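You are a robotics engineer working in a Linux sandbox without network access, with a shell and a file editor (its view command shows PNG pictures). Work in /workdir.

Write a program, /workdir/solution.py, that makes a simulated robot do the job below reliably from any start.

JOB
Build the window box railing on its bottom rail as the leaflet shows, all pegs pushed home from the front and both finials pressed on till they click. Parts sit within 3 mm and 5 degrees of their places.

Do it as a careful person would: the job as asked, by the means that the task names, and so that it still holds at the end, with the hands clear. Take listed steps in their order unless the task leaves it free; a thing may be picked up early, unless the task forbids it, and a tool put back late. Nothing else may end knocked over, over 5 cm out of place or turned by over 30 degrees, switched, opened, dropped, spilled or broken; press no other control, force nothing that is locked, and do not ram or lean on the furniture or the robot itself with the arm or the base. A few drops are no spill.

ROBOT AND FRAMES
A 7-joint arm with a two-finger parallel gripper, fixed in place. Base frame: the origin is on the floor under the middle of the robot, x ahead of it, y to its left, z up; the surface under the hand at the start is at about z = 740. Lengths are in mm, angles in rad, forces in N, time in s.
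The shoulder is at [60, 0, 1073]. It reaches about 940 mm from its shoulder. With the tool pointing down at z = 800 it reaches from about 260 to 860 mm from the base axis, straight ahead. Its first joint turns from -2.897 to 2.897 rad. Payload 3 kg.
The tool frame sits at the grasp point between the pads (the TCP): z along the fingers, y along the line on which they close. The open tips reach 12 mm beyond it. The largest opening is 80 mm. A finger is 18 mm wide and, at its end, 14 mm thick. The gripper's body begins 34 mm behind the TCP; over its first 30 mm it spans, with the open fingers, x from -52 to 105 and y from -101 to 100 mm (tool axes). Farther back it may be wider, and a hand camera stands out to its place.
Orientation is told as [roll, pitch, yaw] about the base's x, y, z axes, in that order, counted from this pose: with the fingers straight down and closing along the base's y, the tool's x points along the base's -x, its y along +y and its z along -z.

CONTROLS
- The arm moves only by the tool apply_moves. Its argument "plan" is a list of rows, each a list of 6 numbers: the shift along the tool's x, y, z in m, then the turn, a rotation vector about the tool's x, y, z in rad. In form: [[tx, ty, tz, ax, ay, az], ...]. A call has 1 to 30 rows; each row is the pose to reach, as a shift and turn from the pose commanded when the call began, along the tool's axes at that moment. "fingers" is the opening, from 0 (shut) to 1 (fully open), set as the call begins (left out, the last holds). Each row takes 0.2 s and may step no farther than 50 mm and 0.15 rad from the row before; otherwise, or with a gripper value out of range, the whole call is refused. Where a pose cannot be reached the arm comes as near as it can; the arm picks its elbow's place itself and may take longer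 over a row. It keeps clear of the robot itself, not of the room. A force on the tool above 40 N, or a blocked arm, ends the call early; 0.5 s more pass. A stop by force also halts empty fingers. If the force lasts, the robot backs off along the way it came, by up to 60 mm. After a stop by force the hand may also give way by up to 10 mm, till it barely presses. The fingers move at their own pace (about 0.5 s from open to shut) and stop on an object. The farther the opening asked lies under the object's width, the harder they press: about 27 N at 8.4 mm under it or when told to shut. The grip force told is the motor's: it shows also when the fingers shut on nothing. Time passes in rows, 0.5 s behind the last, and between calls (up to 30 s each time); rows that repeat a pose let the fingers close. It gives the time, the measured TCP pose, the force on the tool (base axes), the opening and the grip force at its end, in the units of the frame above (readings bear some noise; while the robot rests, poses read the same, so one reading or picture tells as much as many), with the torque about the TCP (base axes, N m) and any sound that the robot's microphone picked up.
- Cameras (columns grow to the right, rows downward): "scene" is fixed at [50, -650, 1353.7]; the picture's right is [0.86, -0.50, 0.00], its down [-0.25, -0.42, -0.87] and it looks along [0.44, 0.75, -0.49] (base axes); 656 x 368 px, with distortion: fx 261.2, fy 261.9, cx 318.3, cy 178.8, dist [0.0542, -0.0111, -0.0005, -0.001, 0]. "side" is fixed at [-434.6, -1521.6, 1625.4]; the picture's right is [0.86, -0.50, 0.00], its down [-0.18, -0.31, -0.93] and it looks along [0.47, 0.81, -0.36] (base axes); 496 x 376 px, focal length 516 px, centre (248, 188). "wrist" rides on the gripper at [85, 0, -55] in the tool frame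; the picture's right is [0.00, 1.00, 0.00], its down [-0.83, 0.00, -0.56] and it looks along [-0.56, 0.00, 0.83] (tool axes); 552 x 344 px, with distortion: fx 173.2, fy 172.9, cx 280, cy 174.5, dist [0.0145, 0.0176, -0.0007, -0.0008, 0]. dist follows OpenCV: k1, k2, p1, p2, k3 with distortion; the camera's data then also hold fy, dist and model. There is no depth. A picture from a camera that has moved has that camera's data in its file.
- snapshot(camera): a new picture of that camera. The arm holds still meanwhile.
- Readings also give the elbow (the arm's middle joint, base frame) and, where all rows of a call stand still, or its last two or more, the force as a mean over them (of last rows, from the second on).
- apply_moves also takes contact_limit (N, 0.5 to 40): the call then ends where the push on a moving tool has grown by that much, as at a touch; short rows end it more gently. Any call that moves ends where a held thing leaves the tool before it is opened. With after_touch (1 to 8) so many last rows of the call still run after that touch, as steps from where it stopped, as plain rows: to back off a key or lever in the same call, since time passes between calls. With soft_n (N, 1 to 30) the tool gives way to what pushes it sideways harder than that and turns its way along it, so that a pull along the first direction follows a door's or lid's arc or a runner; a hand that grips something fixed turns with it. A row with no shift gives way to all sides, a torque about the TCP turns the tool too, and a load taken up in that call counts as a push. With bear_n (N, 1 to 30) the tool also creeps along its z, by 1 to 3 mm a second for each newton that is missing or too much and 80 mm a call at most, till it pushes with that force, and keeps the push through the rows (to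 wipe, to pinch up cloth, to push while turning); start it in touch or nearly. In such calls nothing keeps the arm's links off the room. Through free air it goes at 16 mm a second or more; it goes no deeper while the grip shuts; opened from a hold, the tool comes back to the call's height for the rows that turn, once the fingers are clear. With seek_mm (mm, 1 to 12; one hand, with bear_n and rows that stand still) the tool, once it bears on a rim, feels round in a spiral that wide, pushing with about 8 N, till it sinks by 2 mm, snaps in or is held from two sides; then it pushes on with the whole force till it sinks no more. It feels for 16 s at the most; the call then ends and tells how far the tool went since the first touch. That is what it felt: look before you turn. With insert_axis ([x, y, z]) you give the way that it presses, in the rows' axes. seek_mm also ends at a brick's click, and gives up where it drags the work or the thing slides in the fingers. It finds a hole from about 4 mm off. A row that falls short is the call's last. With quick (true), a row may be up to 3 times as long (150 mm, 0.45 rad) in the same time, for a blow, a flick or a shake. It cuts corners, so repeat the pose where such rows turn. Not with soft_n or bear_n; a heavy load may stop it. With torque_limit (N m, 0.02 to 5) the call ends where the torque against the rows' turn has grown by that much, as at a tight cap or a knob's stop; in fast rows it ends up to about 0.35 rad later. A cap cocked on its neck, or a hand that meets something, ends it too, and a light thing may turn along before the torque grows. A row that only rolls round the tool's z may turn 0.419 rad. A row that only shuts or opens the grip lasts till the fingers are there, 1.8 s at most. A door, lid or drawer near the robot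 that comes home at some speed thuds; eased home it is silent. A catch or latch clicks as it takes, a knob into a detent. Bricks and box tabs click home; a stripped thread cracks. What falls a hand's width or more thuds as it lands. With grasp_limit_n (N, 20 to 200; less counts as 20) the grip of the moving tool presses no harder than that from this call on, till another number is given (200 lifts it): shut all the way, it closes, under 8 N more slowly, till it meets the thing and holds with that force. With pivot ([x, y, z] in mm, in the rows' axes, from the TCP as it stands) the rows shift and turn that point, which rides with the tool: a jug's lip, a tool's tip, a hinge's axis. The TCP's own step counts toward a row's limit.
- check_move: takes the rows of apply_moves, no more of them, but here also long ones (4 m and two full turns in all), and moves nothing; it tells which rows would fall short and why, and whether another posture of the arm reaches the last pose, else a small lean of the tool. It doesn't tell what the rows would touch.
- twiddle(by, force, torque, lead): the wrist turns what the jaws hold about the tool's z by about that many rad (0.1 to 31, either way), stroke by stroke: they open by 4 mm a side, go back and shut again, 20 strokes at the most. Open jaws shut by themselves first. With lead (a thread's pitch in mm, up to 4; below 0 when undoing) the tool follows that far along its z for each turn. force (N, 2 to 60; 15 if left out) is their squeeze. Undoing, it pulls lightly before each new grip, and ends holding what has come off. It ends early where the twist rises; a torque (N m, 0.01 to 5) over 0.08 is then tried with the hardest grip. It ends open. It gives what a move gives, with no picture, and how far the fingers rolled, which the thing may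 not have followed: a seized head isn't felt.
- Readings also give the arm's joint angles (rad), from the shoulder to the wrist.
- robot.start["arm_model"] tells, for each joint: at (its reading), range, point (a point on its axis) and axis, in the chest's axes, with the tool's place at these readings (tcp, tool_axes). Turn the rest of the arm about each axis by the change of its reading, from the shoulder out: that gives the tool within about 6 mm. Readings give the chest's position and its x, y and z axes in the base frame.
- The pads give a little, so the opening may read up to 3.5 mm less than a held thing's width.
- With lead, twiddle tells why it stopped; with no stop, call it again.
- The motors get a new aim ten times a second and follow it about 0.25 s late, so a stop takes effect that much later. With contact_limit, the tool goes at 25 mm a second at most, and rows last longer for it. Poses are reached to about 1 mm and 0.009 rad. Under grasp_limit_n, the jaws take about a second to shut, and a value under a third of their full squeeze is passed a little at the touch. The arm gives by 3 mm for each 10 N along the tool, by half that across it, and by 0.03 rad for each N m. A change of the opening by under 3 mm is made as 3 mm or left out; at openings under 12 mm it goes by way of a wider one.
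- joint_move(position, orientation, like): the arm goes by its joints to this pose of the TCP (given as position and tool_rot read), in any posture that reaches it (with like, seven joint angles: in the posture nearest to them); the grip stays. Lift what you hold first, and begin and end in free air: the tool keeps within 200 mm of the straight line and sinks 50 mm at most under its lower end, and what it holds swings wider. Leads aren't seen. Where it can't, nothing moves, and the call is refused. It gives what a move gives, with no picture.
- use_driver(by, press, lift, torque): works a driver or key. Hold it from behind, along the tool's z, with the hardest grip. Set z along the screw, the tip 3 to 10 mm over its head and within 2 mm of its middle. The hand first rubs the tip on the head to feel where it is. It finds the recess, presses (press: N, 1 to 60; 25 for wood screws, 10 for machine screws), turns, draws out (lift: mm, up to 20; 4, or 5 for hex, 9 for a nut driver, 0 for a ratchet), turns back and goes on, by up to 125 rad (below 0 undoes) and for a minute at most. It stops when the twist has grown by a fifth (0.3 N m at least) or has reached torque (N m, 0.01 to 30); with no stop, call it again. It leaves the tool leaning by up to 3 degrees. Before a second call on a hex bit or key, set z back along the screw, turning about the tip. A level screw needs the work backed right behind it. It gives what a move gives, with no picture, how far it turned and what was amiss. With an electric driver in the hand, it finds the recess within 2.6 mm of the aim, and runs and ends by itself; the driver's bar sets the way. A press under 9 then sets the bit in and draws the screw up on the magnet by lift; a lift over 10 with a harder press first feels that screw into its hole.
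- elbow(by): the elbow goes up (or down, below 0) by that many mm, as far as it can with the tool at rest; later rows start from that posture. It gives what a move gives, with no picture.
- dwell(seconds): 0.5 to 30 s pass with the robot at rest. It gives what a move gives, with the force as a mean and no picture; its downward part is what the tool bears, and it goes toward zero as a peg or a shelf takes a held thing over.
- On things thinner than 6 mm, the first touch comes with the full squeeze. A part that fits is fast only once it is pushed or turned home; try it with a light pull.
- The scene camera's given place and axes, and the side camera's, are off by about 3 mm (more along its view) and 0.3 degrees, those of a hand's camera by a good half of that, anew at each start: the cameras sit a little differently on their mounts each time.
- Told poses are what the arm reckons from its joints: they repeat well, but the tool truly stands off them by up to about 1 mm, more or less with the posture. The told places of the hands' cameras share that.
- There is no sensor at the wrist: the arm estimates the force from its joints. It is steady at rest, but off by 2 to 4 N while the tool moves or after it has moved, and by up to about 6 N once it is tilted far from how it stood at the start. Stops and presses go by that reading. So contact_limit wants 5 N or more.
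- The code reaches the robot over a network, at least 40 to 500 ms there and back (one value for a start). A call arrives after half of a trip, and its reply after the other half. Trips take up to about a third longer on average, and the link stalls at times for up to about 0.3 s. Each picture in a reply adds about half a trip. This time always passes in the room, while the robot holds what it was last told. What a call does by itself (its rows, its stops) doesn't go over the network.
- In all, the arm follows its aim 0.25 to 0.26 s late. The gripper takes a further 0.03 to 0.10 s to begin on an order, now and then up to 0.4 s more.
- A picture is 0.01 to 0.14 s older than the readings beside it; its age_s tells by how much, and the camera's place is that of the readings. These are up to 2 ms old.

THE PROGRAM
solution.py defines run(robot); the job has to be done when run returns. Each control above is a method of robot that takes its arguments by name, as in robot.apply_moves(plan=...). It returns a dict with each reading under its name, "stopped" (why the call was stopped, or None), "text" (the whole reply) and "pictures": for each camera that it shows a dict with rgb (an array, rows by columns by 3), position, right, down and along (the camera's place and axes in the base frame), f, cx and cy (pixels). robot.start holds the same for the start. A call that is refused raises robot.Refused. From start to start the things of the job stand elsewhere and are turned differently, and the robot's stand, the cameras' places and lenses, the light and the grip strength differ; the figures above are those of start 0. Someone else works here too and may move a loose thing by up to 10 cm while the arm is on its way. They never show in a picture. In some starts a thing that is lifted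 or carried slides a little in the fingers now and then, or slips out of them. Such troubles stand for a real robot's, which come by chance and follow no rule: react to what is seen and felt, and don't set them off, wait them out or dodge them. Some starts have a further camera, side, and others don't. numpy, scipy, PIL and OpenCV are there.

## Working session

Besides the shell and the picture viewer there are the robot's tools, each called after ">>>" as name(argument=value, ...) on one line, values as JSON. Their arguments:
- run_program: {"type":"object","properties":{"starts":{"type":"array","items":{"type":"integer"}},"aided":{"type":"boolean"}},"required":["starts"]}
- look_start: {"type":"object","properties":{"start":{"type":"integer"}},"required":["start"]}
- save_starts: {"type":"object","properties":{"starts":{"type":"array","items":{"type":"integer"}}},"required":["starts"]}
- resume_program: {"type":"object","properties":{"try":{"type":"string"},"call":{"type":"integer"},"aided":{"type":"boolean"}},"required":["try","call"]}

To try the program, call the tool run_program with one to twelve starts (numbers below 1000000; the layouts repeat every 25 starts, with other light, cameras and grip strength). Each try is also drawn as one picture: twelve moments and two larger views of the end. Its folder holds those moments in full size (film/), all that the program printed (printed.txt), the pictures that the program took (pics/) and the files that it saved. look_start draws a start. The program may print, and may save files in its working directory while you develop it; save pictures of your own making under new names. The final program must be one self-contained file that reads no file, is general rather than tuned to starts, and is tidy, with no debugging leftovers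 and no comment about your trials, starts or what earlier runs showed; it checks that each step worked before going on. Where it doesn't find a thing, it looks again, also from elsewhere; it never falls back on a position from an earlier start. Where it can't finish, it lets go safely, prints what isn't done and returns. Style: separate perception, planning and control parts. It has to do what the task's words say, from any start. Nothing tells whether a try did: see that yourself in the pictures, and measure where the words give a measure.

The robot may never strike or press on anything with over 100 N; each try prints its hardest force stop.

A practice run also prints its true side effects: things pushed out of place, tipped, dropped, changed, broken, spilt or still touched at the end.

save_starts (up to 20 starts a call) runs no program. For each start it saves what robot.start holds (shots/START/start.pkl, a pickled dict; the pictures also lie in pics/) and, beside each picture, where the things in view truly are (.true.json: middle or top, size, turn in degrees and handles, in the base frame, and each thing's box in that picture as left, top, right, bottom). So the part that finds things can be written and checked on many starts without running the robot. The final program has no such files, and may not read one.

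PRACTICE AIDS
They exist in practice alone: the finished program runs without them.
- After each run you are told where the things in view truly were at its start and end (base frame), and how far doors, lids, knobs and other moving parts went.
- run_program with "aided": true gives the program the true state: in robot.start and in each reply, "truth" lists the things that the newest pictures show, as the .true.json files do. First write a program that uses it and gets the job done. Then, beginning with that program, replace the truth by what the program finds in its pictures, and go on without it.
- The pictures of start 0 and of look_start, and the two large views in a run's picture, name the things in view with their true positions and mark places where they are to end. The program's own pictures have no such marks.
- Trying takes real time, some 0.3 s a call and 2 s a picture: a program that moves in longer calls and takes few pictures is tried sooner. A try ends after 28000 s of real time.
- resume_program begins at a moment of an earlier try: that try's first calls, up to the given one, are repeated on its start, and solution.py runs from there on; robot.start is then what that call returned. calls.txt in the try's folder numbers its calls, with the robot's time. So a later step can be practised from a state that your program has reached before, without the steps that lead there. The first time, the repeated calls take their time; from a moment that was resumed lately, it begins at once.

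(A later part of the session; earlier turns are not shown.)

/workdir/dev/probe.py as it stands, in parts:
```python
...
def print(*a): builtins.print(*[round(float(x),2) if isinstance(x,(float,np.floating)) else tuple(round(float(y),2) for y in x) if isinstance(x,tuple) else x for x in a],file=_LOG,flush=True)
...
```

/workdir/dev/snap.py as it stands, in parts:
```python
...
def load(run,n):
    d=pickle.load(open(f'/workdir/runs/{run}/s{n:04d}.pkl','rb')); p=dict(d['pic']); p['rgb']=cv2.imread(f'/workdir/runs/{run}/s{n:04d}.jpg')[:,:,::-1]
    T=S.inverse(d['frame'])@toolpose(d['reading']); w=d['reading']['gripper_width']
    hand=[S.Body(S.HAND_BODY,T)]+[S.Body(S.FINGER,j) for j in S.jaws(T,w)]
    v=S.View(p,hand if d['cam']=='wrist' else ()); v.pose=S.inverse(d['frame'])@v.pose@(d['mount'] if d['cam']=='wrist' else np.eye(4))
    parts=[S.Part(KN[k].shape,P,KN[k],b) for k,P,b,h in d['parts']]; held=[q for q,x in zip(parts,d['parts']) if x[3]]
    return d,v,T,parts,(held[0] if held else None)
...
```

View /workdir/runs/009_start3/film.png

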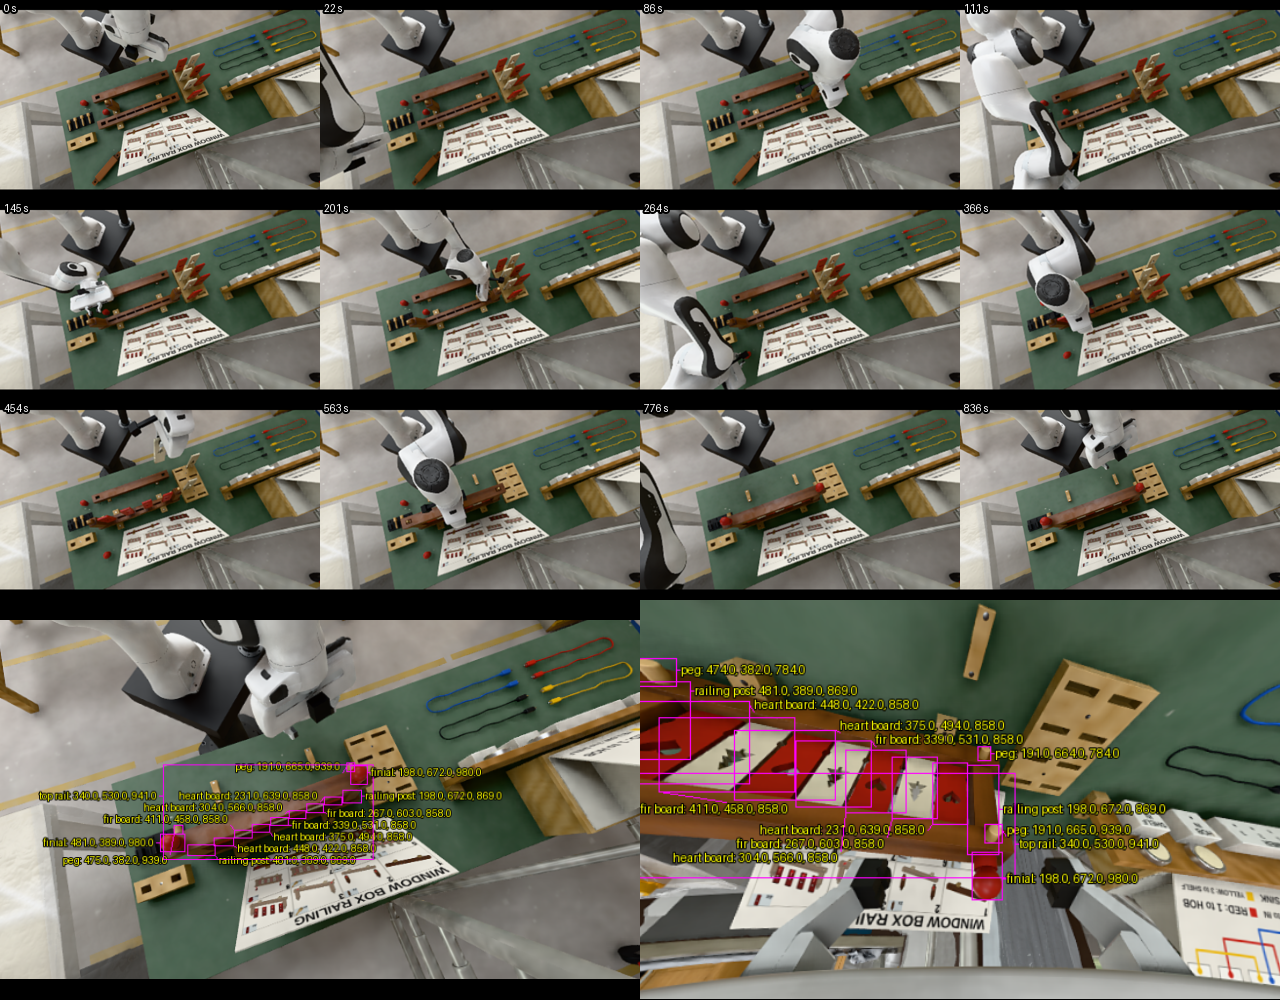

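```bash
cd /workdir; ls runs/009_start3 | grep -v '^s0' ; grep -n -i "click\|sound\|thud\|heard" -r runs/009_start*/calls.txt runs/009_start*/log.txt | head -20; tail -n 3 runs/009_start3/calls.txt; awk '/transfer finial \[ 156/{f=1} f' runs/009_start3/log.txt | head -90 | cut -c1-200
```

```text
calls.txt
film
film.png
lay.pkl
log.txt
pics
printed.txt
solution.py
runs/009_start10/log.txt:2111:  # 1743 apply 2345.8 {'plan': 6, 'contact_limit': 30} [  1.7 201.4 277. ] F [-1. -3. 34.] w 0.0   {'heard': 'snap', 'stops so far': '6, the hardest at 48 N'}
runs/009_start10/log.txt:2143:  # 1768 apply 2382.8 {'plan': 2, 'contact_limit': 14} [   2.  -200.5  246.7] F [-0. -2. 11.] w 31.4   {'heard': 'snap', 'stops so far': '8, the hardest at 48 N'}
runs/009_start3/log.txt:601:  # 477 apply 701.6 {'plan': 6, 'contact_limit': 30} [  1.6 201.1 277.8] F [-1. -1. 35.] w 0.0   {'heard': 'snap'}
runs/009_start3/log.txt:631:  # 500 apply 735.7 {'plan': 11, 'contact_limit': 8.0} [   1.  -202.   246.9] F [2. 1. 0.] w 31.8  stopped in row 11:  {'heard': 'snap', 'stops so far': '2, the hardest at 43 N'}
runs/009_start6/log.txt:1199:  # 962 apply 1600.0 {'plan': 9, 'contact_limit': 10} [  0.7 200.7 278. ] F [2. 2. 1.] w 0.0  stopped in row 8:  {'heard': 'snap', 'stops so far': '2, the hardest at 44 N'}
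runs/009_start6/log.txt:1240:  # 994 apply 1657.3 {'plan': 2, 'contact_limit': 8.0} [  -0.3 -199.7  247.7] F [ 1. -0.  0.] w 32.0  stopped in row 2:  {'heard': 'snap', 'stops so far': '4, the hardest at 44 N'}
580 835.4 s joint_move
581 836.2 s apply_moves
582 836.2 s snapshot
transfer finial [ 156.297 -235.748   25.367] [  0.  200.  239.5] 0.3
  # 447 apply 660.6 {'plan': 1, 'fingers': 0.6} [ -63.2 -200.2  254.2] F [-0. -0. -1.] w 47.9   
  # 448 joint 662.4 {} [  13.2 -217.2  369.9] F [-1.  2.  0.] w 47.9 0.04  
  # 449 joint 663.8 {} [  88.5 -233.6  310.7] F [-1. -0. -1.] w 47.9 0.02  
  # 450 joint 665.8 {} [ 164.5 -251.2   79.5] F [-1.  1.  0.] w 47.9 0.03  
  # 451 apply 666.6 {'plan': 1} [ 164.5 -251.7   79.5] F [-1.  1.  1.] w 47.9   
  # 452 snap
confirm [ 0.04  -0.207 -0.054  0.008  0.005  0.   ] (0.99, 0.85, 1561.0)
  # 453 apply 667.9 {'plan': 3} [ 160.4 -243.4   57.5] F [ 1.  1. -1.] w 47.9   
  # 454 apply 670.3 {'plan': 9, 'contact_limit': 8.0} [ 155.4 -235.3   31.4] F [-1.  1. -2.] w 47.9   
  # 455 apply 671.3 {'plan': 1, 'fingers': 0.0} [ 156.6 -235.8   32.1] F [-1.  1.  0.] w 31.8   
  # 456 apply 673.0 {'plan': 5} [ 156.1 -235.5   71.4] F [-1. -1. -1.] w 31.8   
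  # 457 snap
grip [-0.343  0.008  0.954  0.    -0.001  0.   ] (0.9, 0.83, 3656.0)
  # 458 apply 675.5 {'plan': 8} [ 155.9 -236.   294.9] F [-1.  0. -2.] w 31.8   
  # 459 joint 677.4 {} [  0.1 200.5 308.2] F [ 1.  1. -1.] w 31.8 0.01  
  # 460 apply 678.6 {'plan': 2} [  0.2 200.2 275.9] F [ 0. -1.  1.] w 31.8   
  # 461 snap
grip [-0.547  0.003 -0.154  0.     0.004  0.   ] (0.91, 0.86, 3660.0)
  # 462 apply 679.6 {'plan': 1} [  0.2 200.2 275.9] F [ 0. -1.  1.] w 31.8   
  # 463 apply 682.7 {'plan': 11, 'contact_limit': 8.0} [  0.4 200.2 249.5] F [-1.  0.  1.] w 31.8  stopped in row 11:  
  # 464 apply 684.0 {'plan': 2, 'contact_limit': 8.0} [  0.4 200.1 249.5] F [0. 1. 0.] w 31.8  stopped in row 2:  
  # 465 apply 685.0 {'plan': 2, 'contact_limit': 14} [  0.7 200.3 249.4] F [-1.  0.  9.] w 31.8   
put (0.0, 0.0) 2.1
  # 466 apply 686.4 {'plan': 1, 'fingers': 0.58} [  0.6 200.2 249.4] F [-0.  2. -0.] w 46.9   
  # 467 apply 688.0 {'plan': 5} [ 16.7 200.2 290.9] F [-1.  1. -0.] w 46.9   
  # 468 snap
placed [-0.094  0.17   2.474 -0.001  0.002 -0.   ]
  # 469 apply 689.4 {'plan': 1, 'fingers': 0.0} [ 16.8 200.2 290.7] F [-1.  1. -0.] w 0.0   
  # 470 apply 690.8 {'plan': 3} [-28.6 199.6 336. ] F [-1. -1. -2.] w 0.0   
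  # 471 joint 692.2 {} [  0.8 200.3 338.5] F [-1.  2. -1.] w 0.0 0.03  
  # 472 apply 693.2 {'plan': 2} [  0.4 199.9 306.7] F [0. 0. 1.] w 0.0   
  # 473 apply 694.2 {'plan': 2} [  0.2 200.2 286.3] F [ 0.  2. -1.] w 0.0   
  # 474 apply 696.4 {'plan': 10, 'contact_limit': 10} [  0.9 200.5 279. ] F [ 1.  1. -0.] w 0.0  stopped in row 8:  
  # 475 apply 698.0 {'plan': 6, 'contact_limit': 10} [  1.1 200.1 279. ] F [0. 0. 2.] w 0.0  stopped in row 5:  
press 10 3.3 0
  # 476 apply 699.8 {'plan': 6, 'contact_limit': 20} [  1.1 200.5 278.6] F [ 2. -2. 19.] w 0.0   
press 20 2.9 0
  # 477 apply 701.6 {'plan': 6, 'contact_limit': 30} [  1.6 201.1 277.8] F [-1. -1. 35.] w 0.0   {'heard': 'snap'}
press 30 2.1 0
  # 478 apply 702.9 {'plan': 6, 'contact_limit': 38} [  3.6 201.7 278.2] F [3. 1. 5.] w 0.0  stopped in row 4: the force on the tool passed its limit at 43 N (the readings are from after the stop); th
  # 479 apply 706.1 {'plan': 16, 'contact_limit': 38} [  4.9 201.8 278.2] F [2. 1. 7.] w 0.0  stopped in row 14: the force on the tool passed its limit at 43 N (the readings are from after the stop); 
press 38 2.5 0
  # 480 apply 706.9 {'plan': 1} [  4.  201.7 284.8] F [-0.  1.  0.] w 0.0   {'stops so far': '2, the hardest at 43 N'}
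  # 481 apply 708.3 {'plan': 4} [  2.3 200.7 335.2] F [-1.  0. -2.] w 0.0   {'stops so far': '2, the hardest at 43 N'}
  # 482 apply 709.3 {'plan': 1, 'fingers': 0.5} [  2.5 200.7 335.4] F [-1. -0. -2.] w 39.9   {'stops so far': '2, the hardest at 43 N'}
  # 483 snap
pressed (0.38, 1.17, 0.0)
transfer finial [-155.633 -284.671   23.98 ] [   0.  -200.   239.5] 0.2
  # 484 apply 711.7 {'plan': 1, 'fingers': 0.6} [  2.5 200.7 335. ] F [ 0. -0.  0.] w 47.9   {'stops so far': '2, the hardest at 43 N'}
  # 485 joint 714.0 {} [-137.1   40.3  282.7] F [ 1. -1.  1.] w 47.9 0.05  {'stops so far': '2, the hardest at 43 N'}
  # 486 joint 715.4 {} [-189.9 -120.4  229.3] F [ 1.  0. -1.] w 47.9 0.02  {'stops so far': '2, the hardest at 43 N'}
  # 487 joint 717.4 {} [-155.5 -279.4  176.5] F [1. 0. 1.] w 47.9 0.01  {'stops so far': '2, the hardest at 43 N'}
  # 488 apply 719.8 {'plan': 5} [-155.9 -280.6   80.8] F [2. 2. 1.] w 47.9   {'stops so far': '2, the hardest at 43 N'}
  # 489 snap
confirm [ 0.205  1.213 -1.056  0.003  0.005 -0.006] (0.98, 0.85, 1894.0)
  # 490 apply 721.1 {'plan': 3} [-155.6 -284.    55.6] F [ 0.  1. -0.] w 47.9   {'stops so far': '2, the hardest at 43 N'}
  # 491 apply 723.5 {'plan': 9, 'contact_limit': 8.0} [-155.6 -285.7   30.1] F [ 1.  0. -0.] w 47.9   {'stops so far': '2, the hardest at 43 N'}
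  # 492 apply 724.5 {'plan': 1, 'fingers': 0.0} [-155.8 -285.9   30.2] F [ 1. -0.  0.] w 32.2   {'stops so far': '2, the hardest at 43 N'}
  # 493 apply 726.1 {'plan': 5} [-155.6 -286.2   70.4] F [-2.  2. -2.] w 32.2   {'stops so far': '2, the hardest at 43 N'}
  # 494 snap
grip [ 1.442  0.17   0.072 -0.004 -0.059 -0.001] (0.93, 0.75, 4288.0)
  # 495 apply 728.9 {'plan': 8} [-156.1 -286.4  294.1] F [-0.  2.  0.] w 31.8   {'stops so far': '2, the hardest at 43 N'}
  # 496 joint 730.7 {} [   0.4 -201.8  307.4] F [-1.  0. -1.] w 31.8 0.07  {'stops so far': '2, the hardest at 43 N'}
  # 497 apply 731.7 {'plan': 2} [   0.2 -201.7  276. ] F [-1.  0. -1.] w 31.8   {'stops so far': '2, the hardest at 43 N'}
  # 498 snap
grip [-0.162  0.009 -0.211 -0.    -0.005  0.   ] (0.97, 0.83, 4263.0)
  # 499 apply 732.6 {'plan': 1} [   0.1 -201.7  275.7] F [-1. -0. -2.] w 31.8   {'stops so far': '2, the hardest at 43 N'}
  # 500 apply 735.7 {'plan': 11, 'contact_limit': 8.0} [   1.  -202.   246.9] F [2. 1. 0.] w 31.8  stopped in row 11:  {'heard': 'snap', 'stops so far': '2, the hardest at 43 N'}
put (0.0, 0.0) 0.2
  # 501 apply 736.5 {'plan': 1, 'fingers': 0.59} [   0.5 -201.7  246.8] F [-1.  1. -2.] w 46.9   {'stops so far': '2, the hardest at 43 N'}
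  # 502 apply 738.1 {'plan': 5} [  -0.2 -199.8  297.3] F [1. 1. 0.] w 46.9   {'stops so far': '2, the hardest at 43 N'}
  # 503 snap
placed [-0.228  0.197 -0.072 -0.006 -0.006  0.007]
  # 504 apply 739.5 {'plan': 1, 'fingers': 0.0} [  -0.1 -199.8  297.3] F [1. 1. 0.] w 0.0   {'stops so far': '2, the hardest at 43 N'}
  # 505 apply 740.3 {'plan': 1} [   0.1 -200.   303.7] F [-0.  1. -2.] w 0.0   {'stops so far': '2, the hardest at 43 N'}
  # 506 apply 741.3 {'plan': 2} [   0.1 -200.   284.1] F [-2.  1. -1.] w 0.0   {'stops so far': '2, the hardest at 43 N'}
  # 507 apply 743.5 {'plan': 9, 'contact_limit': 10} [   1.  -199.8  278.3] F [-1. -0.  0.] w 0.0  stopped in row 8:  {'stops so far': '2, the hardest at 43 N'}
  # 508 apply 744.9 {'plan': 6, 'contact_limit': 10} [   1.  -200.   278.3] F [1. 3. 0.] w 0.0  stopped in row 4:  {'stops so far': '2, the hardest at 43 N'}
press 10 2.7 0
  # 509 apply 747.1 {'plan': 6, 'contact_limit': 20} [   1.  -200.   278.3] F [-0.  2.  2.] w 0.0  stopped in row 6:  {'stops so far': '2, the hardest at 43 N'}
  # 510 apply 749.2 {'plan': 6, 'contact_limit': 20} [   1.1 -200.   278.3] F [1. 1. 2.] w 0.0  stopped in row 6:  {'stops so far': '2, the hardest at 43 N'}
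press 20 2.7 0
  # 511 apply 751.0 {'plan': 6, 'contact_limit': 30} [   1.5 -199.8  278.2] F [-1. -0. 19.] w 0.0   {'stops so far': '2, the hardest at 43 N'}
press 30 2.6 0
  # 512 apply 752.8 {'plan': 6, 'contact_limit': 38} [   2.5 -200.   278. ] F [-4.  1. 37.] w 0.0   {'stops so far': '2, the hardest at 43 N'}
press 38 2.4 0
  # 513 apply 753.8 {'plan': 2} [   1.8 -200.   278. ] F [-1.  1. 25.] w 0.0   {'stops so far': '2, the hardest at 43 N'}
SETBACK the arm was stopped: None
  # 514 apply 755.0 {'plan': 2} [   1.9 -200.5  310.1] F [-1.  2.  1.] w 0.0   {'stops so far': '2, the hardest at 43 N'}
```

```bash
cd /workdir; for s in 6 10; do echo == $s; grep -v '^  #' runs/009_start$s/log.txt | grep -v '^grip\|^confirm\|^final\|^press ' | cut -c1-130 | awk '/^put/{printf "%s%s%s ", $2,$3,$4; next} {print}' ; done
```

```text
== 6
bench 0.83 [565.475 184.295 738.886  -0.001  -0.     -0.   ] [-0.022 -0.061  0.354  0.     0.004 -0.   ]
UPDATE [('leaf', [181, 1, 0]), ('hear', [-150, 301, 84]), ('fir ', [-150, 370, 84]), ('fir ', [-90, 300, 84]), ('hear', [-90, 370,
transfer post [-233.181 -359.581   17.136] [  0.  200.  129.5] 3.0
(0.0,0.0)1.5 placed [-0.794 -0.891  1.447 -0.    -0.001  0.004]
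transfer post [-74.005 -43.87   17.034] [   0.  -200.   129.5] 3.5
(0.0,0.0)2.1 placed [-0.379 -0.256  1.408  0.001 -0.01  -0.002]
transfer peg [ -62.705 -389.378   20.363] [ -9.5 200.   45. ] 2.1
SETBACK a move was refused: it found no way there; nothing moved
UPDATE [('hear', [-150, 301, 84]), ('fir ', [-150, 370, 84]), ('fir ', [-90, 300, 83]), ('hear', [-90, 370, 84]), ('fir ', [-30, 3
transfer peg [ -62.546 -281.197   20.958] [ -9.5 200.   45. ] 2.2
(0.0,0.0)19.5 (0.0,0.0)0.3 placed [-0.86  -0.336 -0.966 -0.    -0.047  0.036]
pressed (0.33, 0.41, 0.02)
transfer peg [ -62.676 -389.272   20.701] [  -9.5 -200.    45. ] 1.8
(0.0,0.0)0.2 placed [-0.023  0.009 -1.421  0.001 -0.036  0.005]
pressed (-1.64, 0.56, 0.01)
transfer heart board [-150.18   300.552   84.027] [   0. -153.  118.] 0.5
(0.0,0.0)0.3 placed [ 0.083 -0.1    0.315  0.001  0.002 -0.003]
transfer heart board [-89.86  370.14   83.711] [  0. -51. 118.] 0.5
SETBACK the arm was stopped: stopped in row 5: the held thing left the tool; the commanded pose is now the measured one
UPDATE [('fir ', [-150, 370, 84]), ('fir ', [-90, 300, 83]), ('fir ', [-30, 300, 84]), ('hear', [-30, 370, 83]), ('hear', [30, 300
transfer heart board [-29.688 370.112  83.284] [  0. -51. 118.] 0.5
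(0.0,0.0)0.0 placed [ 0.272  0.265  0.053 -0.001  0.002  0.001]
transfer heart board [-89.88  369.574  83.902] [  0.  51. 118.] 0.5
(0.0,0.0)20.8 (0.0,0.0)20.8 (1.0,0.0)20.7 (-1.0,0.0)20.7 (0.0,1.0)23.4 (0.0,-1.0)20.9 (1.0,1.0)23.8 (-1.0,-1.0)20.9 (1.0,-1.0)20.1 (-1.0,1.0)23.7 (2.0,0.0)19.9 (-2.0,0.0)20.8 (2.0,1.0)19.7 (-2.0,-1.0)20.2 (2.0,-1.0)19.7 (-2.0,1.0)23.2 (0.0,2.0)23.7 (0.0,-2.0)20.1 (3.0,0.0)19.6 (-3.0,0.0)20.7 SETBACK the heart board does not go in
(0.0,0.0)17.8 (0.0,0.0)18.1 (1.0,0.0)17.9 (-1.0,0.0)18.3 (0.0,1.0)17.8 (0.0,-1.0)18.2 (1.0,1.0)17.9 (-1.0,-1.0)18.8 (1.0,-1.0)18.3 (-1.0,1.0)18.8 (2.0,0.0)18.3 (-2.0,0.0)18.8 (2.0,1.0)17.8 (-2.0,-1.0)18.8 (2.0,-1.0)0.9 placed [0.537 0.262 0.596 0.004 0.005 0.   ]
UPDATE [('fir ', [-150, 370, 84]), ('fir ', [-90, 300, 83]), ('fir ', [-30, 300, 84]), ('hear', [30, 300, 83]), ('top ', [-155, 0,
transfer heart board [-149.876  300.362   84.592] [  0.  51. 118.] 0.4
(0.0,0.0)0.3 placed [ 0.623 -0.514  0.477  0.007  0.001  0.002]
transfer heart board [ 30.171 300.054  82.534] [  0. 153. 118.] 0.7
(0.0,0.0)-0.6 placed [-0.503  0.052 -1.241  0.011 -0.016  0.004]
transfer fir board [-89.982 300.237  83.417] [   0. -102.  118.] 0.5
(0.0,0.0)0.4 placed [ 0.164 -0.105  0.467 -0.003 -0.002  0.005]
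transfer fir board [-150.031  369.854   84.132] [  0.   0. 118.] 0.4
SETBACK the arm was stopped: stopped in row 5: the held thing left the tool; the commanded pose is now the measured one
UPDATE [('fir ', [-30, 300, 84]), ('top ', [-155, 0, 27]), ('fini', [-145, -277, 24]), ('fini', [-228, -245, 24]), ('peg', [-63, -
transfer fir board [-29.877 299.947  83.744] [  0.   0. 118.] 0.5
(0.0,0.0)15.4 (0.0,0.0)15.4 (1.0,0.0)14.9 (-1.0,0.0)15.9 (0.0,1.0)23.9 (0.0,-1.0)13.2 (1.0,1.0)14.4 (-1.0,-1.0)15.7 (1.0,-1.0)15.8 (-1.0,1.0)16.3 (2.0,0.0)16.2 (-2.0,0.0)8.5 placed [ 0.011 -0.007  6.412  0.003  0.001 -0.001]
pressed (0.66, 0.38, 0.02)
transfer fir board [-267.877  448.155    4.991] [-150.  370.   84.] 3.0
(0.0,0.0)1.7 placed [-4.849  0.151  1.222  0.001 -0.058  0.004]
transfer fir board [-145.151  369.849   85.222] [  0. 102. 118.] 0.4
(0.0,0.0)0.8 placed [-0.211  0.256  0.784  0.004 -0.004  0.003]
transfer top rail [-154.886   -0.004   26.685] [  0.   0. 200.] 0.3
(0.0,0.0)1.8 placed [-0.812 -0.     0.567  0.004 -0.004 -0.003]
transfer peg [ -62.515 -317.283   20.996] [ -9.5 200.  200. ] 1.3
(0.0,0.0)0.0 placed [ 0.486 -0.993 -1.402  0.001 -0.025  0.018]
pressed (-2.01, 0.82, 0.01)
transfer peg [ -62.548 -353.378   20.814] [  -9.5 -200.   200. ] 0.6
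(0.0,0.0)0.2 placed [ 0.094 -0.772 -1.475 -0.    -0.012  0.001]
pressed (-1.66, 1.11, 0.01)
transfer finial [-145.003 -276.902   23.685] [  0.  200.  239.5] 0.4
(0.0,0.0)2.3 placed [ 0.86  -0.204  1.699  0.002  0.01   0.   ]
pressed (0.61, 0.9, 0.01)
transfer finial [-227.688 -244.913   23.64 ] [   0.  -200.   239.5] 0.9
(0.0,0.0)0.7 placed [-0.019  0.74   0.612  0.001  0.029 -0.   ]
pressed (1.87, 1.11, 0.0)
END 1347 cpu 127
== 10
bench 0.75 [515.23  185.802 739.065   0.      0.      0.001] [-1.702 -1.212 -0.345  0.    -0.002 -0.001]
UPDATE [('leaf', [201, -1, 0]), ('hear', [-150, 300, 84]), ('fir ', [-150, 370, 84]), ('fir ', [-90, 300, 84]), ('hear', [-90, 370
transfer post [ 49.514 -40.065 100.515] [  0.  200.  129.5] 0.4
(0.0,0.0)-0.1 placed [-0.298 -0.195  0.024  0.     0.001  0.   ]
transfer post [ -44.748 -188.258  100.913] [   0.  -200.   129.5] 0.5
(0.0,0.0)-0.3 placed [-0.483  0.436  0.789 -0.006  0.006 -0.003]
transfer peg [ -62.588 -389.284   20.598] [ -9.5 200.   45. ] 2.1
(0.0,0.0)-0.2 placed [-0.135 -0.271 -0.751 -0.001 -0.039  0.035]
pressed (0.42, 0.38, 0.01)
transfer peg [ -62.558 -353.255   21.019] [  -9.5 -200.    45. ] 2.1
(0.0,0.0)0.5 placed [-1.211  1.255 -1.273 -0.    -0.004 -0.018]
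pressed (-1.32, 0.86, 0.01)
transfer heart board [-150.095  300.275   84.088] [   0. -153.  118.] 0.5
(0.0,0.0)-0.3 placed [ 0.018  0.005  0.318 -0.001 -0.     0.002]
transfer heart board [-89.955 370.13   83.978] [  0. -51. 118.] 0.5
(0.0,0.0)-0.4 placed [ 0.174 -0.113  0.156  0.006  0.001  0.002]
transfer heart board [-29.737 370.447  83.687] [  0.  51. 118.] 0.4
(0.0,0.0)-0.5 placed [ 0.22   0.316  0.017  0.008 -0.    -0.003]
transfer heart board [ 30.182 300.056  83.348] [  0. 153. 118.] 0.8
SETBACK the arm was stopped: stopped in row 7: the force on the tool passed its limit at 40 N (the readings are from after the sto
(0.0,0.0)-3.9 placed [ 0.385  0.801 -0.984 -0.002 -0.003 -0.013]
UPDATE [('fir ', [-90, 300, 84]), ('fir ', [-30, 300, 84]), ('hear', [-149, 301, 83]), ('top ', [-168, 10, 27]), ('fini', [-176, -
transfer heart board [-149.284  301.4     83.153] [  0. 153. 118.] 0.4
SETBACK the heart board cannot be put in with this grip
(0.0,0.0)18.4 (0.0,0.0)18.4 (1.0,0.0)18.6 (-1.0,0.0)18.0 (0.0,1.0)21.8 (0.0,-1.0)18.4 (1.0,1.0)18.3 (-1.0,-1.0)18.0 (1.0,-1.0)18.8 (-1.0,1.0)21.8 (2.0,0.0)18.5 (-2.0,0.0)17.1 (2.0,1.0)18.6 (-2.0,-1.0)16.9 (2.0,-1.0)18.4 (-2.0,1.0)16.6 (0.0,2.0)21.7 (0.0,-2.0)21.6 (3.0,0.0)18.0 (-3.0,0.0)15.8 (0.0,0.0)16.5 (0.0,0.0)16.9 (1.0,0.0)16.9 (-1.0,0.0)15.9 (0.0,1.0)16.0 (0.0,-1.0)15.9 (1.0,1.0)18.8 (-1.0,-1.0)15.5 (1.0,-1.0)16.0 (-1.0,1.0)18.8 (2.0,0.0)15.8 (-2.0,0.0)14.2 (2.0,1.0)19.1 (-2.0,-1.0)14.4 (2.0,-1.0)15.4 (-2.0,1.0)14.0 (0.0,2.0)18.3 (0.0,-2.0)17.8 (3.0,0.0)14.2 (-3.0,0.0)-2.6 placed [ 0.65   1.294 -0.246 -0.004  0.001  0.005]
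UPDATE [('fir ', [-90, 300, 84]), ('fir ', [-30, 300, 84]), ('hear', [-150, 301, 84]), ('top ', [-168, 10, 27]), ('fini', [-176, -
transfer heart board [-149.858  300.971   83.667] [  0. 153. 118.] 1.2
(0.0,0.0)-0.2 placed [-0.1   -0.201  0.156  0.001 -0.001  0.001]
transfer fir board [-89.926 299.909  83.53 ] [   0. -102.  118.] 0.5
SETBACK the arm was stopped: stopped in row 6: the force on the tool passed its limit at 48 N (the readings are from after the sto
(0.0,0.0)-2.5 placed [ 0.057 -0.094 -0.213 -0.003  0.002 -0.025]
UPDATE [('fir ', [-150, 300, 84]), ('fir ', [-30, 300, 84]), ('top ', [-168, 10, 26]), ('fini', [-176, -262, 24]), ('fini', [-239,
transfer fir board [-150.405  299.726   83.952] [   0. -102.  118.] 0.6
SETBACK the arm was stopped: stopped in row 7: the force on the tool passed its limit at 40 N (the readings are from after the sto
(0.0,0.0)2.7 placed [ 0.256  0.906  4.181 -0.039  0.011  0.008]
UPDATE [('fir ', [-150, 301, 88]), ('fir ', [-30, 300, 84]), ('top ', [-168, 10, 27]), ('fini', [-176, -262, 24]), ('fini', [-239,
transfer fir board [-29.918 299.743  83.833] [   0. -102.  118.] 0.9
(0.0,0.0)-3.0 placed [ 0.148 -0.183  1.71   0.011  0.004 -0.001]
transfer fir board [-150.097  300.964   88.292] [  0.   0. 118.] 0.4
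SETBACK the arm was stopped: stopped in row 6: the force on the tool passed its limit at 41 N (the readings are from after the sto
(0.0,0.0)13.6 (0.0,0.0)14.2 (1.0,0.0)15.1 (-1.0,0.0)13.7 (0.0,1.0)19.5 (0.0,-1.0)18.1 (1.0,1.0)19.8 (-1.0,-1.0)14.1 (1.0,-1.0)18.5 (-1.0,1.0)14.3 (2.0,0.0)17.2 (-2.0,0.0)13.8 (2.0,1.0)17.6 (-2.0,-1.0)20.2 (2.0,-1.0)19.8 (-2.0,1.0)14.1 (0.0,2.0)19.8 (0.0,-2.0)19.3 (3.0,0.0)18.8 (-3.0,0.0)12.3 (0.0,0.0)15.2 (0.0,0.0)15.7 (1.0,0.0)16.6 (-1.0,0.0)14.9 (0.0,1.0)16.4 (0.0,-1.0)20.5 (1.0,1.0)17.6 (-1.0,-1.0)20.2 (1.0,-1.0)19.8 (-1.0,1.0)15.6 (2.0,0.0)18.6 (-2.0,0.0)14.9 (2.0,1.0)18.9 (-2.0,-1.0)-0.9 placed [ 1.124  0.326 -0.28  -0.017  0.012 -0.005]
UPDATE [('fir ', [-149, 301, 84]), ('top ', [-169, 9, 27]), ('fini', [-176, -262, 24]), ('fini', [-239, -380, 24]), ('peg', [-63, 
transfer fir board [-148.502  300.967   83.815] [  0.   0. 118.] 0.5
SETBACK the fir board cannot be put in with this grip
(0.0,0.0)1.4 doubt (-1.65, 0.04, 853.0)
UPDATE [('top ', [-169, 10, 27]), ('fini', [-176, -262, 24]), ('fini', [-239, -380, 24]), ('peg', [-63, -281, 21]), ('peg', [-63, 
transfer fir board [-149.823  370.227   83.936] [  0.   0. 118.] 0.7
doubt (-0.88, 0.22, 1156.0)
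SETBACK the fir board is not where it was
UPDATE [('top ', [-169, 10, 27]), ('fini', [-176, -262, 24]), ('fini', [-239, -380, 24]), ('peg', [-63, -281, 21]), ('peg', [-63, 
transfer fir board [-149.619  369.866   83.972] [  0.   0. 118.] 1.3
doubt (0.24, 0.33, 994.0)
SETBACK the fir board is not where it was
UPDATE [('top ', [-169, 10, 27]), ('fini', [-176, -262, 24]), ('fini', [-239, -380, 24]), ('peg', [-63, -281, 21]), ('peg', [-63, 
transfer fir board [-149.645  370.333   83.952] [  0.   0. 118.] 1.1
doubt (-0.73, 0.31, 836.0)
SETBACK the fir board is not where it was
UPDATE [('top ', [-169, 10, 27]), ('fini', [-176, -262, 24]), ('fini', [-239, -380, 24]), ('peg', [-63, -281, 21]), ('peg', [-63, 
transfer fir board [-149.689  370.351   83.877] [  0.   0. 118.] 1.2
doubt (-0.88, 0.23, 1631.0)
SETBACK the fir board is not where it was
UPDATE [('top ', [-169, 10, 27]), ('fini', [-176, -262, 24]), ('fini', [-239, -380, 24]), ('peg', [-63, -281, 21]), ('peg', [-63, 
transfer fir board [-149.749  370.325   83.916] [  0.   0. 118.] 1.6
doubt (-0.48, 0.32, 1613.0)
SETBACK the fir board is not where it was
UPDATE [('top ', [-169, 10, 27]), ('fini', [-176, -262, 24]), ('fini', [-239, -380, 24]), ('peg', [-63, -281, 22]), ('peg', [-63, 
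transfer fir board [-150.103  370.042   83.963] [  0.   0. 118.] 2.1
doubt (-0.25, 0.27, 1300.0)
SETBACK the fir board is not where it was
UPDATE [('top ', [-169, 10, 27]), ('fini', [-176, -262, 24]), ('fini', [-239, -380, 24]), ('peg', [-63, -281, 22]), ('peg', [-63, 
transfer fir board [-149.791  370.246   83.876] [  0.   0. 118.] 2.2
doubt (-0.84, 0.23, 1146.0)
SETBACK the fir board is not where it was
UPDATE [('top ', [-169, 10, 26]), ('fini', [-176, -262, 24]), ('fini', [-239, -380, 24]), ('peg', [-63, -281, 21]), ('peg', [-63, 
transfer fir board [-149.844  370.562   83.881] [  0.   0. 118.] 2.7
doubt (-0.88, 0.22, 1624.0)
SETBACK the fir board is not where it was
UPDATE [('top ', [-169, 10, 27]), ('fini', [-176, -262, 24]), ('fini', [-239, -380, 24]), ('peg', [-62, -281, 21]), ('peg', [-63, 
transfer fir board [-150.094  370.42    83.909] [  0.   0. 118.] 2.6
(0.0,0.0)-0.2 placed [ 0.046  0.209  0.669  0.001  0.001 -0.002]
transfer fir board [-229.804  243.381    6.922] [-150.  300.   84.] 2.9
(0.0,0.0)-0.1 placed [-0.138  0.655  0.205  0.002  0.004  0.002]
transfer fir board [-149.862  299.345   84.205] [  0. 102. 118.] 0.4
(0.0,0.0)0.3 placed [-0.09   0.387  1.012 -0.01   0.     0.001]
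transfer top rail [-169.159    9.624   26.629] [  0.   0. 200.] 0.4
(0.0,0.0)1.3 placed [-0.457 -0.     0.609  0.001 -0.002 -0.003]
transfer peg [ -62.523 -317.183   21.464] [ -9.5 200.  200. ] 1.4
(0.0,0.0)-0.1 placed [ 0.658  0.402 -1.823 -0.    -0.031 -0.004]
pressed (-2.28, 0.89, 0.01)
transfer peg [ -62.491 -281.198   21.33 ] [  -9.5 -200.   200. ] 0.7
(0.0,0.0)0.3 placed [ 0.177 -0.07  -0.977  0.001  0.    -0.   ]
pressed (-1.23, 0.57, 0.01)
transfer finial [-238.981 -379.946   24.125] [  0.  200.  239.5] 0.6
(0.0,0.0)1.2 placed [-0.056  0.113  1.961 -0.    -0.    -0.   ]
pressed (-0.16, 1.06, 0.01)
transfer finial [-175.911 -262.328   23.853] [   0.  -200.   239.5] 0.7
(0.0,0.0)0.6 placed [-0.553  0.379  1.252 -0.003  0.    -0.   ]
pressed (0.6, 0.56, 0.01)
END 1952 cpu 207
```

```bash
cd /workdir; f(){ grep -n "SETBACK" runs/009_start$1/log.txt | cut -d: -f1 | sed -n "$2p" | while read n; do sed -n "$((n-$3)),$((n+$4))p" runs/009_start$1/log.txt | sed "s/{'stops so far.*//" | cut -c1-190; done; }; f 6 1 12 2; echo; f 6 2 16 6; echo; f 6 4 16 3; echo ======10; f 10 1 18 8
```

```text
  # 87 apply 174.4 {'plan': 2, 'contact_limit': 8.0} [ -15.1 -200.1  114.4] F [-1. -2.  3.] w 33.5  stopped in row 2:  
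  # 88 apply 176.0 {'plan': 2, 'contact_limit': 16} [ -15.1 -200.   114.3] F [-1. -2.  3.] w 33.5  stopped in row 2:  
  # 89 apply 177.6 {'plan': 2, 'contact_limit': 16} [ -15.1 -200.   114.3] F [-0. -2.  3.] w 33.5  stopped in row 2:  
put (0.0, 0.0) 2.1
  # 90 apply 178.9 {'plan': 1, 'fingers': 0.6} [ -15.1 -200.   114.3] F [-1. -2.  2.] w 48.8   
  # 91 apply 181.0 {'plan': 6} [ -65.  -199.8  113.7] F [-1. -2.  2.] w 48.8   
  # 92 snap
placed [-0.379 -0.256  1.408  0.001 -0.01  -0.002]
transfer peg [ -62.705 -389.378   20.363] [ -9.5 200.   45. ] 2.1
  # 93 apply 188.9 {'plan': 1, 'fingers': 0.3} [ -64.8 -200.1  113.7] F [-1. -2.  2.] w 23.8   
  # 94 apply 190.3 {'plan': 2} [ -65.7 -200.4  145.2] F [-2. -1.  3.] w 23.8   
  # 95 joint_move REFUSED it found no way there; nothing moved
SETBACK a move was refused: it found no way there; nothing moved
  # 96 joint 193.0 {} [-74.9 -73.2 186. ] F [-3. -2.  2.] w 23.8 0.03  
  # 97 joint 195.0 {} [-83.4  55.  226.5] F [-2. -1.  2.] w 23.8 0.02  

  # 237 apply 440.2 {'plan': 1, 'fingers': 0.31} [  -0.4 -154.1  183.7] F [0. 2. 0.] w 25.0   
  # 238 apply 442.3 {'plan': 6} [   0.1 -154.1  233.3] F [1. 2. 1.] w 25.0   
  # 239 snap
placed [ 0.083 -0.1    0.315  0.001  0.002 -0.003]
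transfer heart board [-89.86  370.14   83.711] [  0. -51. 118.] 0.5
  # 240 apply 444.9 {'plan': 1, 'fingers': 0.3} [   0.2 -154.1  233.7] F [1. 2. 1.] w 25.0   
  # 241 joint 447.2 {} [-29.4  19.5 299.9] F [-0.  1.  2.] w 25.0 0.13  
  # 242 joint 448.9 {} [-59.9 194.1 288.1] F [-0. -0.  2.] w 25.0 0.06  
  # 243 joint 450.7 {} [-90.3 368.9 199.4] F [-0.  1.  1.] w 25.0 0.03  
  # 244 apply 452.5 {'plan': 1} [-90.5 369.6 199.2] F [-1.  1.  1.] w 25.0   
  # 245 snap
confirm [0.366 0.157 0.772 0.003 0.006 0.005] (0.97, 0.94, 1140.0)
  # 246 apply 454.5 {'plan': 2} [-89.4 369.9 176.8] F [1. 0. 1.] w 25.0   
  # 247 apply 457.3 {'plan': 9, 'contact_limit': 8.0} [-89.3 370.  150.1] F [0. 1. 3.] w 25.0   
  # 248 apply 458.9 {'plan': 1, 'fingers': 0.0} [-89.3 370.  150.2] F [-0.  1.  2.] w 10.1   
  # 249 apply 460.9 {'plan': 5} [-89.3 369.7 184. ] F [-1.  1. -0.] w 0.0  stopped in row 5: the held thing left the tool; the commanded pose is now the measured one 
SETBACK the arm was stopped: stopped in row 5: the held thing left the tool; the commanded pose is now the measured one
  # 250 joint 463.0 {} [-95.  340.1 245.4] F [-1.  0.  1.] w 0.0 0.01  
  # 251 joint 465.2 {} [-101.7  310.2  306.8] F [1. 2. 0.] w 0.0 0.01  
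  # 252 apply 466.3 {'plan': 1} [-101.6  310.2  306.7] F [1. 2. 0.] w 0.0   
  # 253 apply 467.9 {'plan': 1, 'fingers': 1.0} [-101.6  310.2  306.7] F [1. 2. 0.] w 80.0   
  # 254 snap
  # 255 joint 470.6 {} [-106.6  160.   301. ] F [-1.  1. -0.] w 80.0 0.03  

transfer fir board [-150.031  369.854   84.132] [  0.   0. 118.] 0.4
  # 624 apply 1031.4 {'plan': 1, 'fingers': 0.3} [  0.1 -94.3 230. ] F [-1.  1.  1.] w 25.0   
  # 625 apply 1032.7 {'plan': 2} [  0.2 -94.9 262.2] F [-0.  0.  0.] w 25.0   
  # 626 joint 1034.4 {} [-136.4   60.2  252.2] F [0. 1. 1.] w 25.0 0.03  
  # 627 joint 1036.6 {} [-186.1  214.6  242.1] F [1. 1. 2.] w 25.0 0.15  
  # 628 joint 1038.6 {} [-149.1  368.9  232.3] F [1. 1. 1.] w 25.0 0.04  
  # 629 apply 1040.7 {'plan': 2} [-150.   369.8  199.9] F [1. 1. 0.] w 25.0   
  # 630 snap
confirm [ 0.686  0.084  0.439  0.003 -0.005 -0.003] (1.0, 0.96, 1314.0)
  # 631 apply 1042.7 {'plan': 2} [-149.9  369.6  176.3] F [ 1. -0.  0.] w 25.0   
  # 632 apply 1045.3 {'plan': 9, 'contact_limit': 8.0} [-149.3  369.9  150.8] F [1. 1. 1.] w 25.0   
  # 633 apply 1046.7 {'plan': 1, 'fingers': 0.0} [-149.4  369.8  150.8] F [1. 1. 0.] w 10.1   
  # 634 apply 1048.6 {'plan': 5} [-149.5  369.7  185.1] F [1. 1. 0.] w 10.1   
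  # 635 snap
grip [ 0.128 -0.213  0.33   0.003  0.002 -0.003] (0.75, 0.85, 2597.0)
  # 636 apply 1051.2 {'plan': 7} [-149.3  368.8  310.5] F [1. 0. 0.] w 0.0  stopped in row 5: the held thing left the tool; the commanded pose is now the measured one 
SETBACK the arm was stopped: stopped in row 5: the held thing left the tool; the commanded pose is now the measured one
  # 637 joint 1053.3 {} [-125.1  338.9  308.9] F [1. 0. 1.] w 0.0 0.0  
  # 638 joint 1055.3 {} [-101.   309.9  306.6] F [0. 2. 0.] w 0.0 0.01  
  # 639 apply 1056.4 {'plan': 1} [-100.9  310.   306.7] F [-0.  2.  0.] w 0.0   
======10
  # 233 apply 372.6 {'plan': 2} [ 29.8 307.4 174.3] F [-0. -0. -0.] w 24.9   
  # 234 apply 375.0 {'plan': 9, 'contact_limit': 8.0} [ 30.3 298.8 149.9] F [ 0. -0.  0.] w 24.9   
  # 235 apply 376.1 {'plan': 1, 'fingers': 0.0} [ 30.2 299.  150.1] F [ 0. -0.  0.] w 10.1   
  # 236 apply 377.8 {'plan': 5} [ 30.1 299.1 184.6] F [-1. -1. -2.] w 10.1   
  # 237 snap
grip [-5.184 -0.236  0.959  0.004  0.063 -0.   ] (0.92, 0.78, 2182.0)
  # 238 apply 380.0 {'plan': 4} [ 29.6 299.2 281.1] F [-1.  1. -1.] w 10.1   
  # 239 joint 381.7 {} [ 39.5 263.7 283.2] F [1. 1. 0.] w 10.1 0.03  
  # 240 joint 383.4 {} [ 49.3 228.4 285.2] F [ 0.  0. -0.] w 10.1 0.05  
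  # 241 joint 385.1 {} [ 58.7 193.4 288.7] F [-0. -0. -1.] w 10.1 0.06  
  # 242 joint 386.9 {} [ 68.  157.6 290.5] F [-1.  1. -1.] w 10.1 0.08  
  # 243 apply 388.6 {'plan': 5} [  0.1 158.2 222.6] F [ 0. -1.  1.] w 10.1   
  # 244 snap
grip [ 1.77   0.075 21.183 -0.001 -0.401  0.001] (0.97, 0.42, 1251.0)
  # 245 apply 392.2 {'plan': 10} [203.4 159.1 426.5] F [ 0. -1. -1.] w 10.1   
  # 246 joint 394.2 {} [101.6 151.1 428.1] F [ 1. -1.  1.] w 10.1 0.05  
  # 247 joint 395.8 {} [ -0.6 143.6 429.5] F [ 1. -0.  1.] w 10.1 0.06  
  # 248 apply 397.8 {'plan': 9} [  3.8 135.1 328.9] F [ 0. -2.  1.] w 10.1  stopped in row 7: the force on the tool passed its limit at 40 N (the readings are from after the stop); the c 
SETBACK the arm was stopped: stopped in row 7: the force on the tool passed its limit at 40 N (the readings are from after the stop); the commanded pose is now the measured one
  # 249 snap
grip [ 8.162  0.106  7.764 -0.002 -0.045  0.001] (1.0, 0.4, 1203.0)
  # 250 apply 400.0 {'plan': 4} [  3.  134.5 426. ] F [ 0. -1. -0.] w 10.1   
  # 251 joint 401.4 {} [-150.1  278.7  394.6] F [ 2. -2. -1.] w 10.1 0.06  
  # 252 apply 404.1 {'plan': 9} [-146.7  271.2  246.2] F [-1. -4.  4.] w 10.1  stopped in row 9: the force on the tool passed its limit at 43 N (the readings are from after the stop); the c 
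  # 253 snap
grip [-10.335  -0.008 -13.812   0.      0.182  -0.   ] (1.0, 0.3, 1550.0)
  # 254 apply 406.4 {'plan': 4} [-147.8  269.8  342.4] F [-1. -0. -1.] w 10.1   
```

```bash
cd /workdir; cat dev/snap.py dev/truth.py; python -c "
import pickle
d=pickle.load(open('runs/009_start10/s0244.pkl','rb'))
for t in d['truth'][:3]: print(t)
"; sed -n '/^class Scene/,$p' src/c_perception.py
```

```text
import os; os.environ['OMP_NUM_THREADS']='1'
from lib import *
KN={k.name:k for k in S.KINDS+(S.LEAFLET,)}
def load(run,n):
    d=pickle.load(open(f'/workdir/runs/{run}/s{n:04d}.pkl','rb')); p=dict(d['pic']); p['rgb']=cv2.imread(f'/workdir/runs/{run}/s{n:04d}.jpg')[:,:,::-1]
    T=S.inverse(d['frame'])@toolpose(d['reading']); w=d['reading']['gripper_width']
    hand=[S.Body(S.HAND_BODY,T)]+[S.Body(S.FINGER,j) for j in S.jaws(T,w)]
    v=S.View(p,hand if d['cam']=='wrist' else ()); v.pose=S.inverse(d['frame'])@v.pose@(d['mount'] if d['cam']=='wrist' else np.eye(4))
    parts=[S.Part(KN[k].shape,P,KN[k],b) for k,P,b,h in d['parts']]; held=[q for q,x in zip(parts,d['parts']) if x[3]]
    return d,v,T,parts,(held[0] if held else None)
if __name__=='__main__':
    run=sys.argv[1]; ims=[]
    for n in sys.argv[2:]:
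        d,v,T,parts,held=load(run,int(n)); b=S.FIXED+parts
        ims.append(overlay(v,b,2 if len(sys.argv)<=4 else 1,only=S.FIXED[:4]+parts))
    if len(ims)%2 and len(ims)>2: ims.append(ims[0]*0)
    cv2.imwrite('/workdir/v/a.png',np.vstack(ims) if len(ims)<=2 else np.vstack([np.hstack(ims[i:i+2]) for i in range(0,len(ims),2)]))
from snap import *
from lay import layout
def track(run,verbose=True):
    _,B,yaw=layout(int(run.split('start')[1])%25); last=[]
    for f in sorted(glob.glob(f'/workdir/runs/{run}/s*.pkl')):
        d=pickle.load(open(f,'rb')); T=S.inverse(d['frame'])@toolpose(d['reading']); new=[]
        for t in d['truth'] or []:
            c=S.place(S.inverse(B),t['centre'])
            if not any(n==t['name'] and np.linalg.norm(c-p)<4 for n,p in last): new.append((t['name'],c,t['tilt']))
        last+=[x[:2] for x in new]
        if new and len(last)>len(new): print(f[-8:-4],'tool',T[:3,3].round(),[(n,c.round().astype(int).tolist(),t) for n,c,t in new])
if __name__=='__main__': track(sys.argv[1])
{'name': 'heart board', 'centre': [515.0, 32.0, 858.0], 'size': [46.0, 10.0, 156.0], 'yaw': -90.0, 'tilt': 0, 'foot_top_z': [780.0, 936.0]}
{'name': 'fir board', 'centre': [365.0, 555.0, 824.0], 'size': [46.0, 10.0, 156.0], 'yaw': -90.0, 'tilt': 0, 'foot_top_z': [746.0, 902.0]}
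{'name': 'heart board', 'centre': [515.0, 134.0, 858.0], 'size': [46.0, 10.0, 156.0], 'yaw': -90.0, 'tilt': 0, 'foot_top_z': [780.0, 936.0]}
class Scene:
    """What is believed about the loose things on the bench."""

    def __init__(self, random):
        self.parts, self.random = [], random

    @property
    def bodies(self):
        return FIXED + self.parts

    def missing(self, kind):
        return kind.count - sum(part.kind is kind for part in self.parts)

    def update(self, views):
        """Forget what is no longer where it was, fit the rest anew and search for what is missing."""
        for part in self.parts:
            if part.kind is not LEAFLET:
                fit(part, views, self.bodies, (0.5, 0.5, 0.5, 0.01, 0.01, 0.01), reaches=(3, 2, 1.5))
        self.parts[:] = [part for part in self.parts if part.kind is not LEAFLET and not self.doubts(part, views)]
        backdrop, found = Backdrop(views, self.bodies), []

        def adopt(part):
            self.parts.append(part)
            backdrop.add(part)

        adopt(find_leaflet(backdrop, self.bodies, self.random))
        for board in boards_in_rack(backdrop, self.bodies):
            if self.missing(board.kind) and self.vacant(board.pose):
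                adopt(board)
        for kind in KINDS:
            for guesses in usual_places(kind):
                if self.missing(kind) and self.vacant(guesses[0]):
                    part = likeliest(kind, guesses, views, self.bodies)
                    if self.believable(part, views, strictly=True):
                        adopt(part)
            for _ in range(self.missing(kind) + 2):
                if self.missing(kind) and self.believable(part := search(kind, backdrop, self.bodies, self.random), views):
                    adopt(part)
                    found.append(part)
        for part in found if len(found) > 1 else ():
            if part.kind is not PEG:
                settle(part, views, self.bodies)

    def vacant(self, frame):
        return all(np.linalg.norm((frame - part.pose)[:3, 3]) > 12 for part in self.parts)

    def doubts(self, part, views):
        colour, edges, area = likeness(part, views, self.bodies)
        return area > 250 and colour + edges < (0.3 if part.built else 0.9)

    def believable(self, part, views, strictly=False):
        colour, edges, area = likeness(part, views, self.bodies)
        return (colour > 0.5 + 0.2 * strictly and edges > (0.6 if strictly or part.kind is PEG else 0.4)
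                and support(part, views, self.bodies) > max(300, area) and part.pose[1, 3] < 465)

    def confirm(self, part, views, doubt=1.5):
        """Fit a part to views from close by; False where they do not bear it out."""
        before = part.pose
        fit(part, views, self.bodies, np.repeat([doubt, doubt / 50], 3), reaches=(5, 4, 3, 2, 1.5))
        colour, edges, _ = likeness(part, views, self.bodies)
        if colour > 0.2 and edges > 0.45 and colour + edges > 1.05:
            return True
        part.pose = before
        return False

    def tell_ends(self, post, view):
        """Make sure, from close by, which way round a post lies."""
        rivals = [post.pose @ flip @ roll for flip in (np.eye(4), POST.end_for_end) for roll in turns_about(Z, 4)[:2]]
        post.pose = max(rivals, key=lambda guess: merit(post, guess, [view], self.bodies, 1.5))

    def in_hand(self, part, tool, view):
        """Fit a held part, which can slide and turn only in the plane of the pads."""
        def attempt(start, spread, reaches):
            part.pose = start
            fit(part, [view], self.bodies, (spread, 0.1, spread, 0.003, spread / 50, 0.003), tool, reaches)
            return part.pose

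        believed = part.pose
        near = attempt(believed, 0.6, (3, 2, 1.5))
        if likeness(part, [view], self.bodies)[1] > 0.7:
            return
        backdrop = Backdrop([view], [body for body in self.bodies if body is not part])
        grip, plane = inverse(tool) @ believed, np.array([12, 0, 12, 0, 0.4, 0])
        points, materials = skin_points(part.shape, self.random, 200)
        guesses = tool @ from_twist(self.random.normal(size=(400, 6)) * plane / 2)
        found, _ = backdrop.best_poses(guesses, place(grip, points), materials, plane, self.random)
        rivals = [attempt(start, 6.0, (10, 7, 5, 3, 2, 1.5)) for start in [believed, *(found @ grip)]]
        part.pose = max([near] + rivals, key=lambda guess: merit(part, guess, [view], self.bodies, 1.5) + 60 * (guess is near))
```

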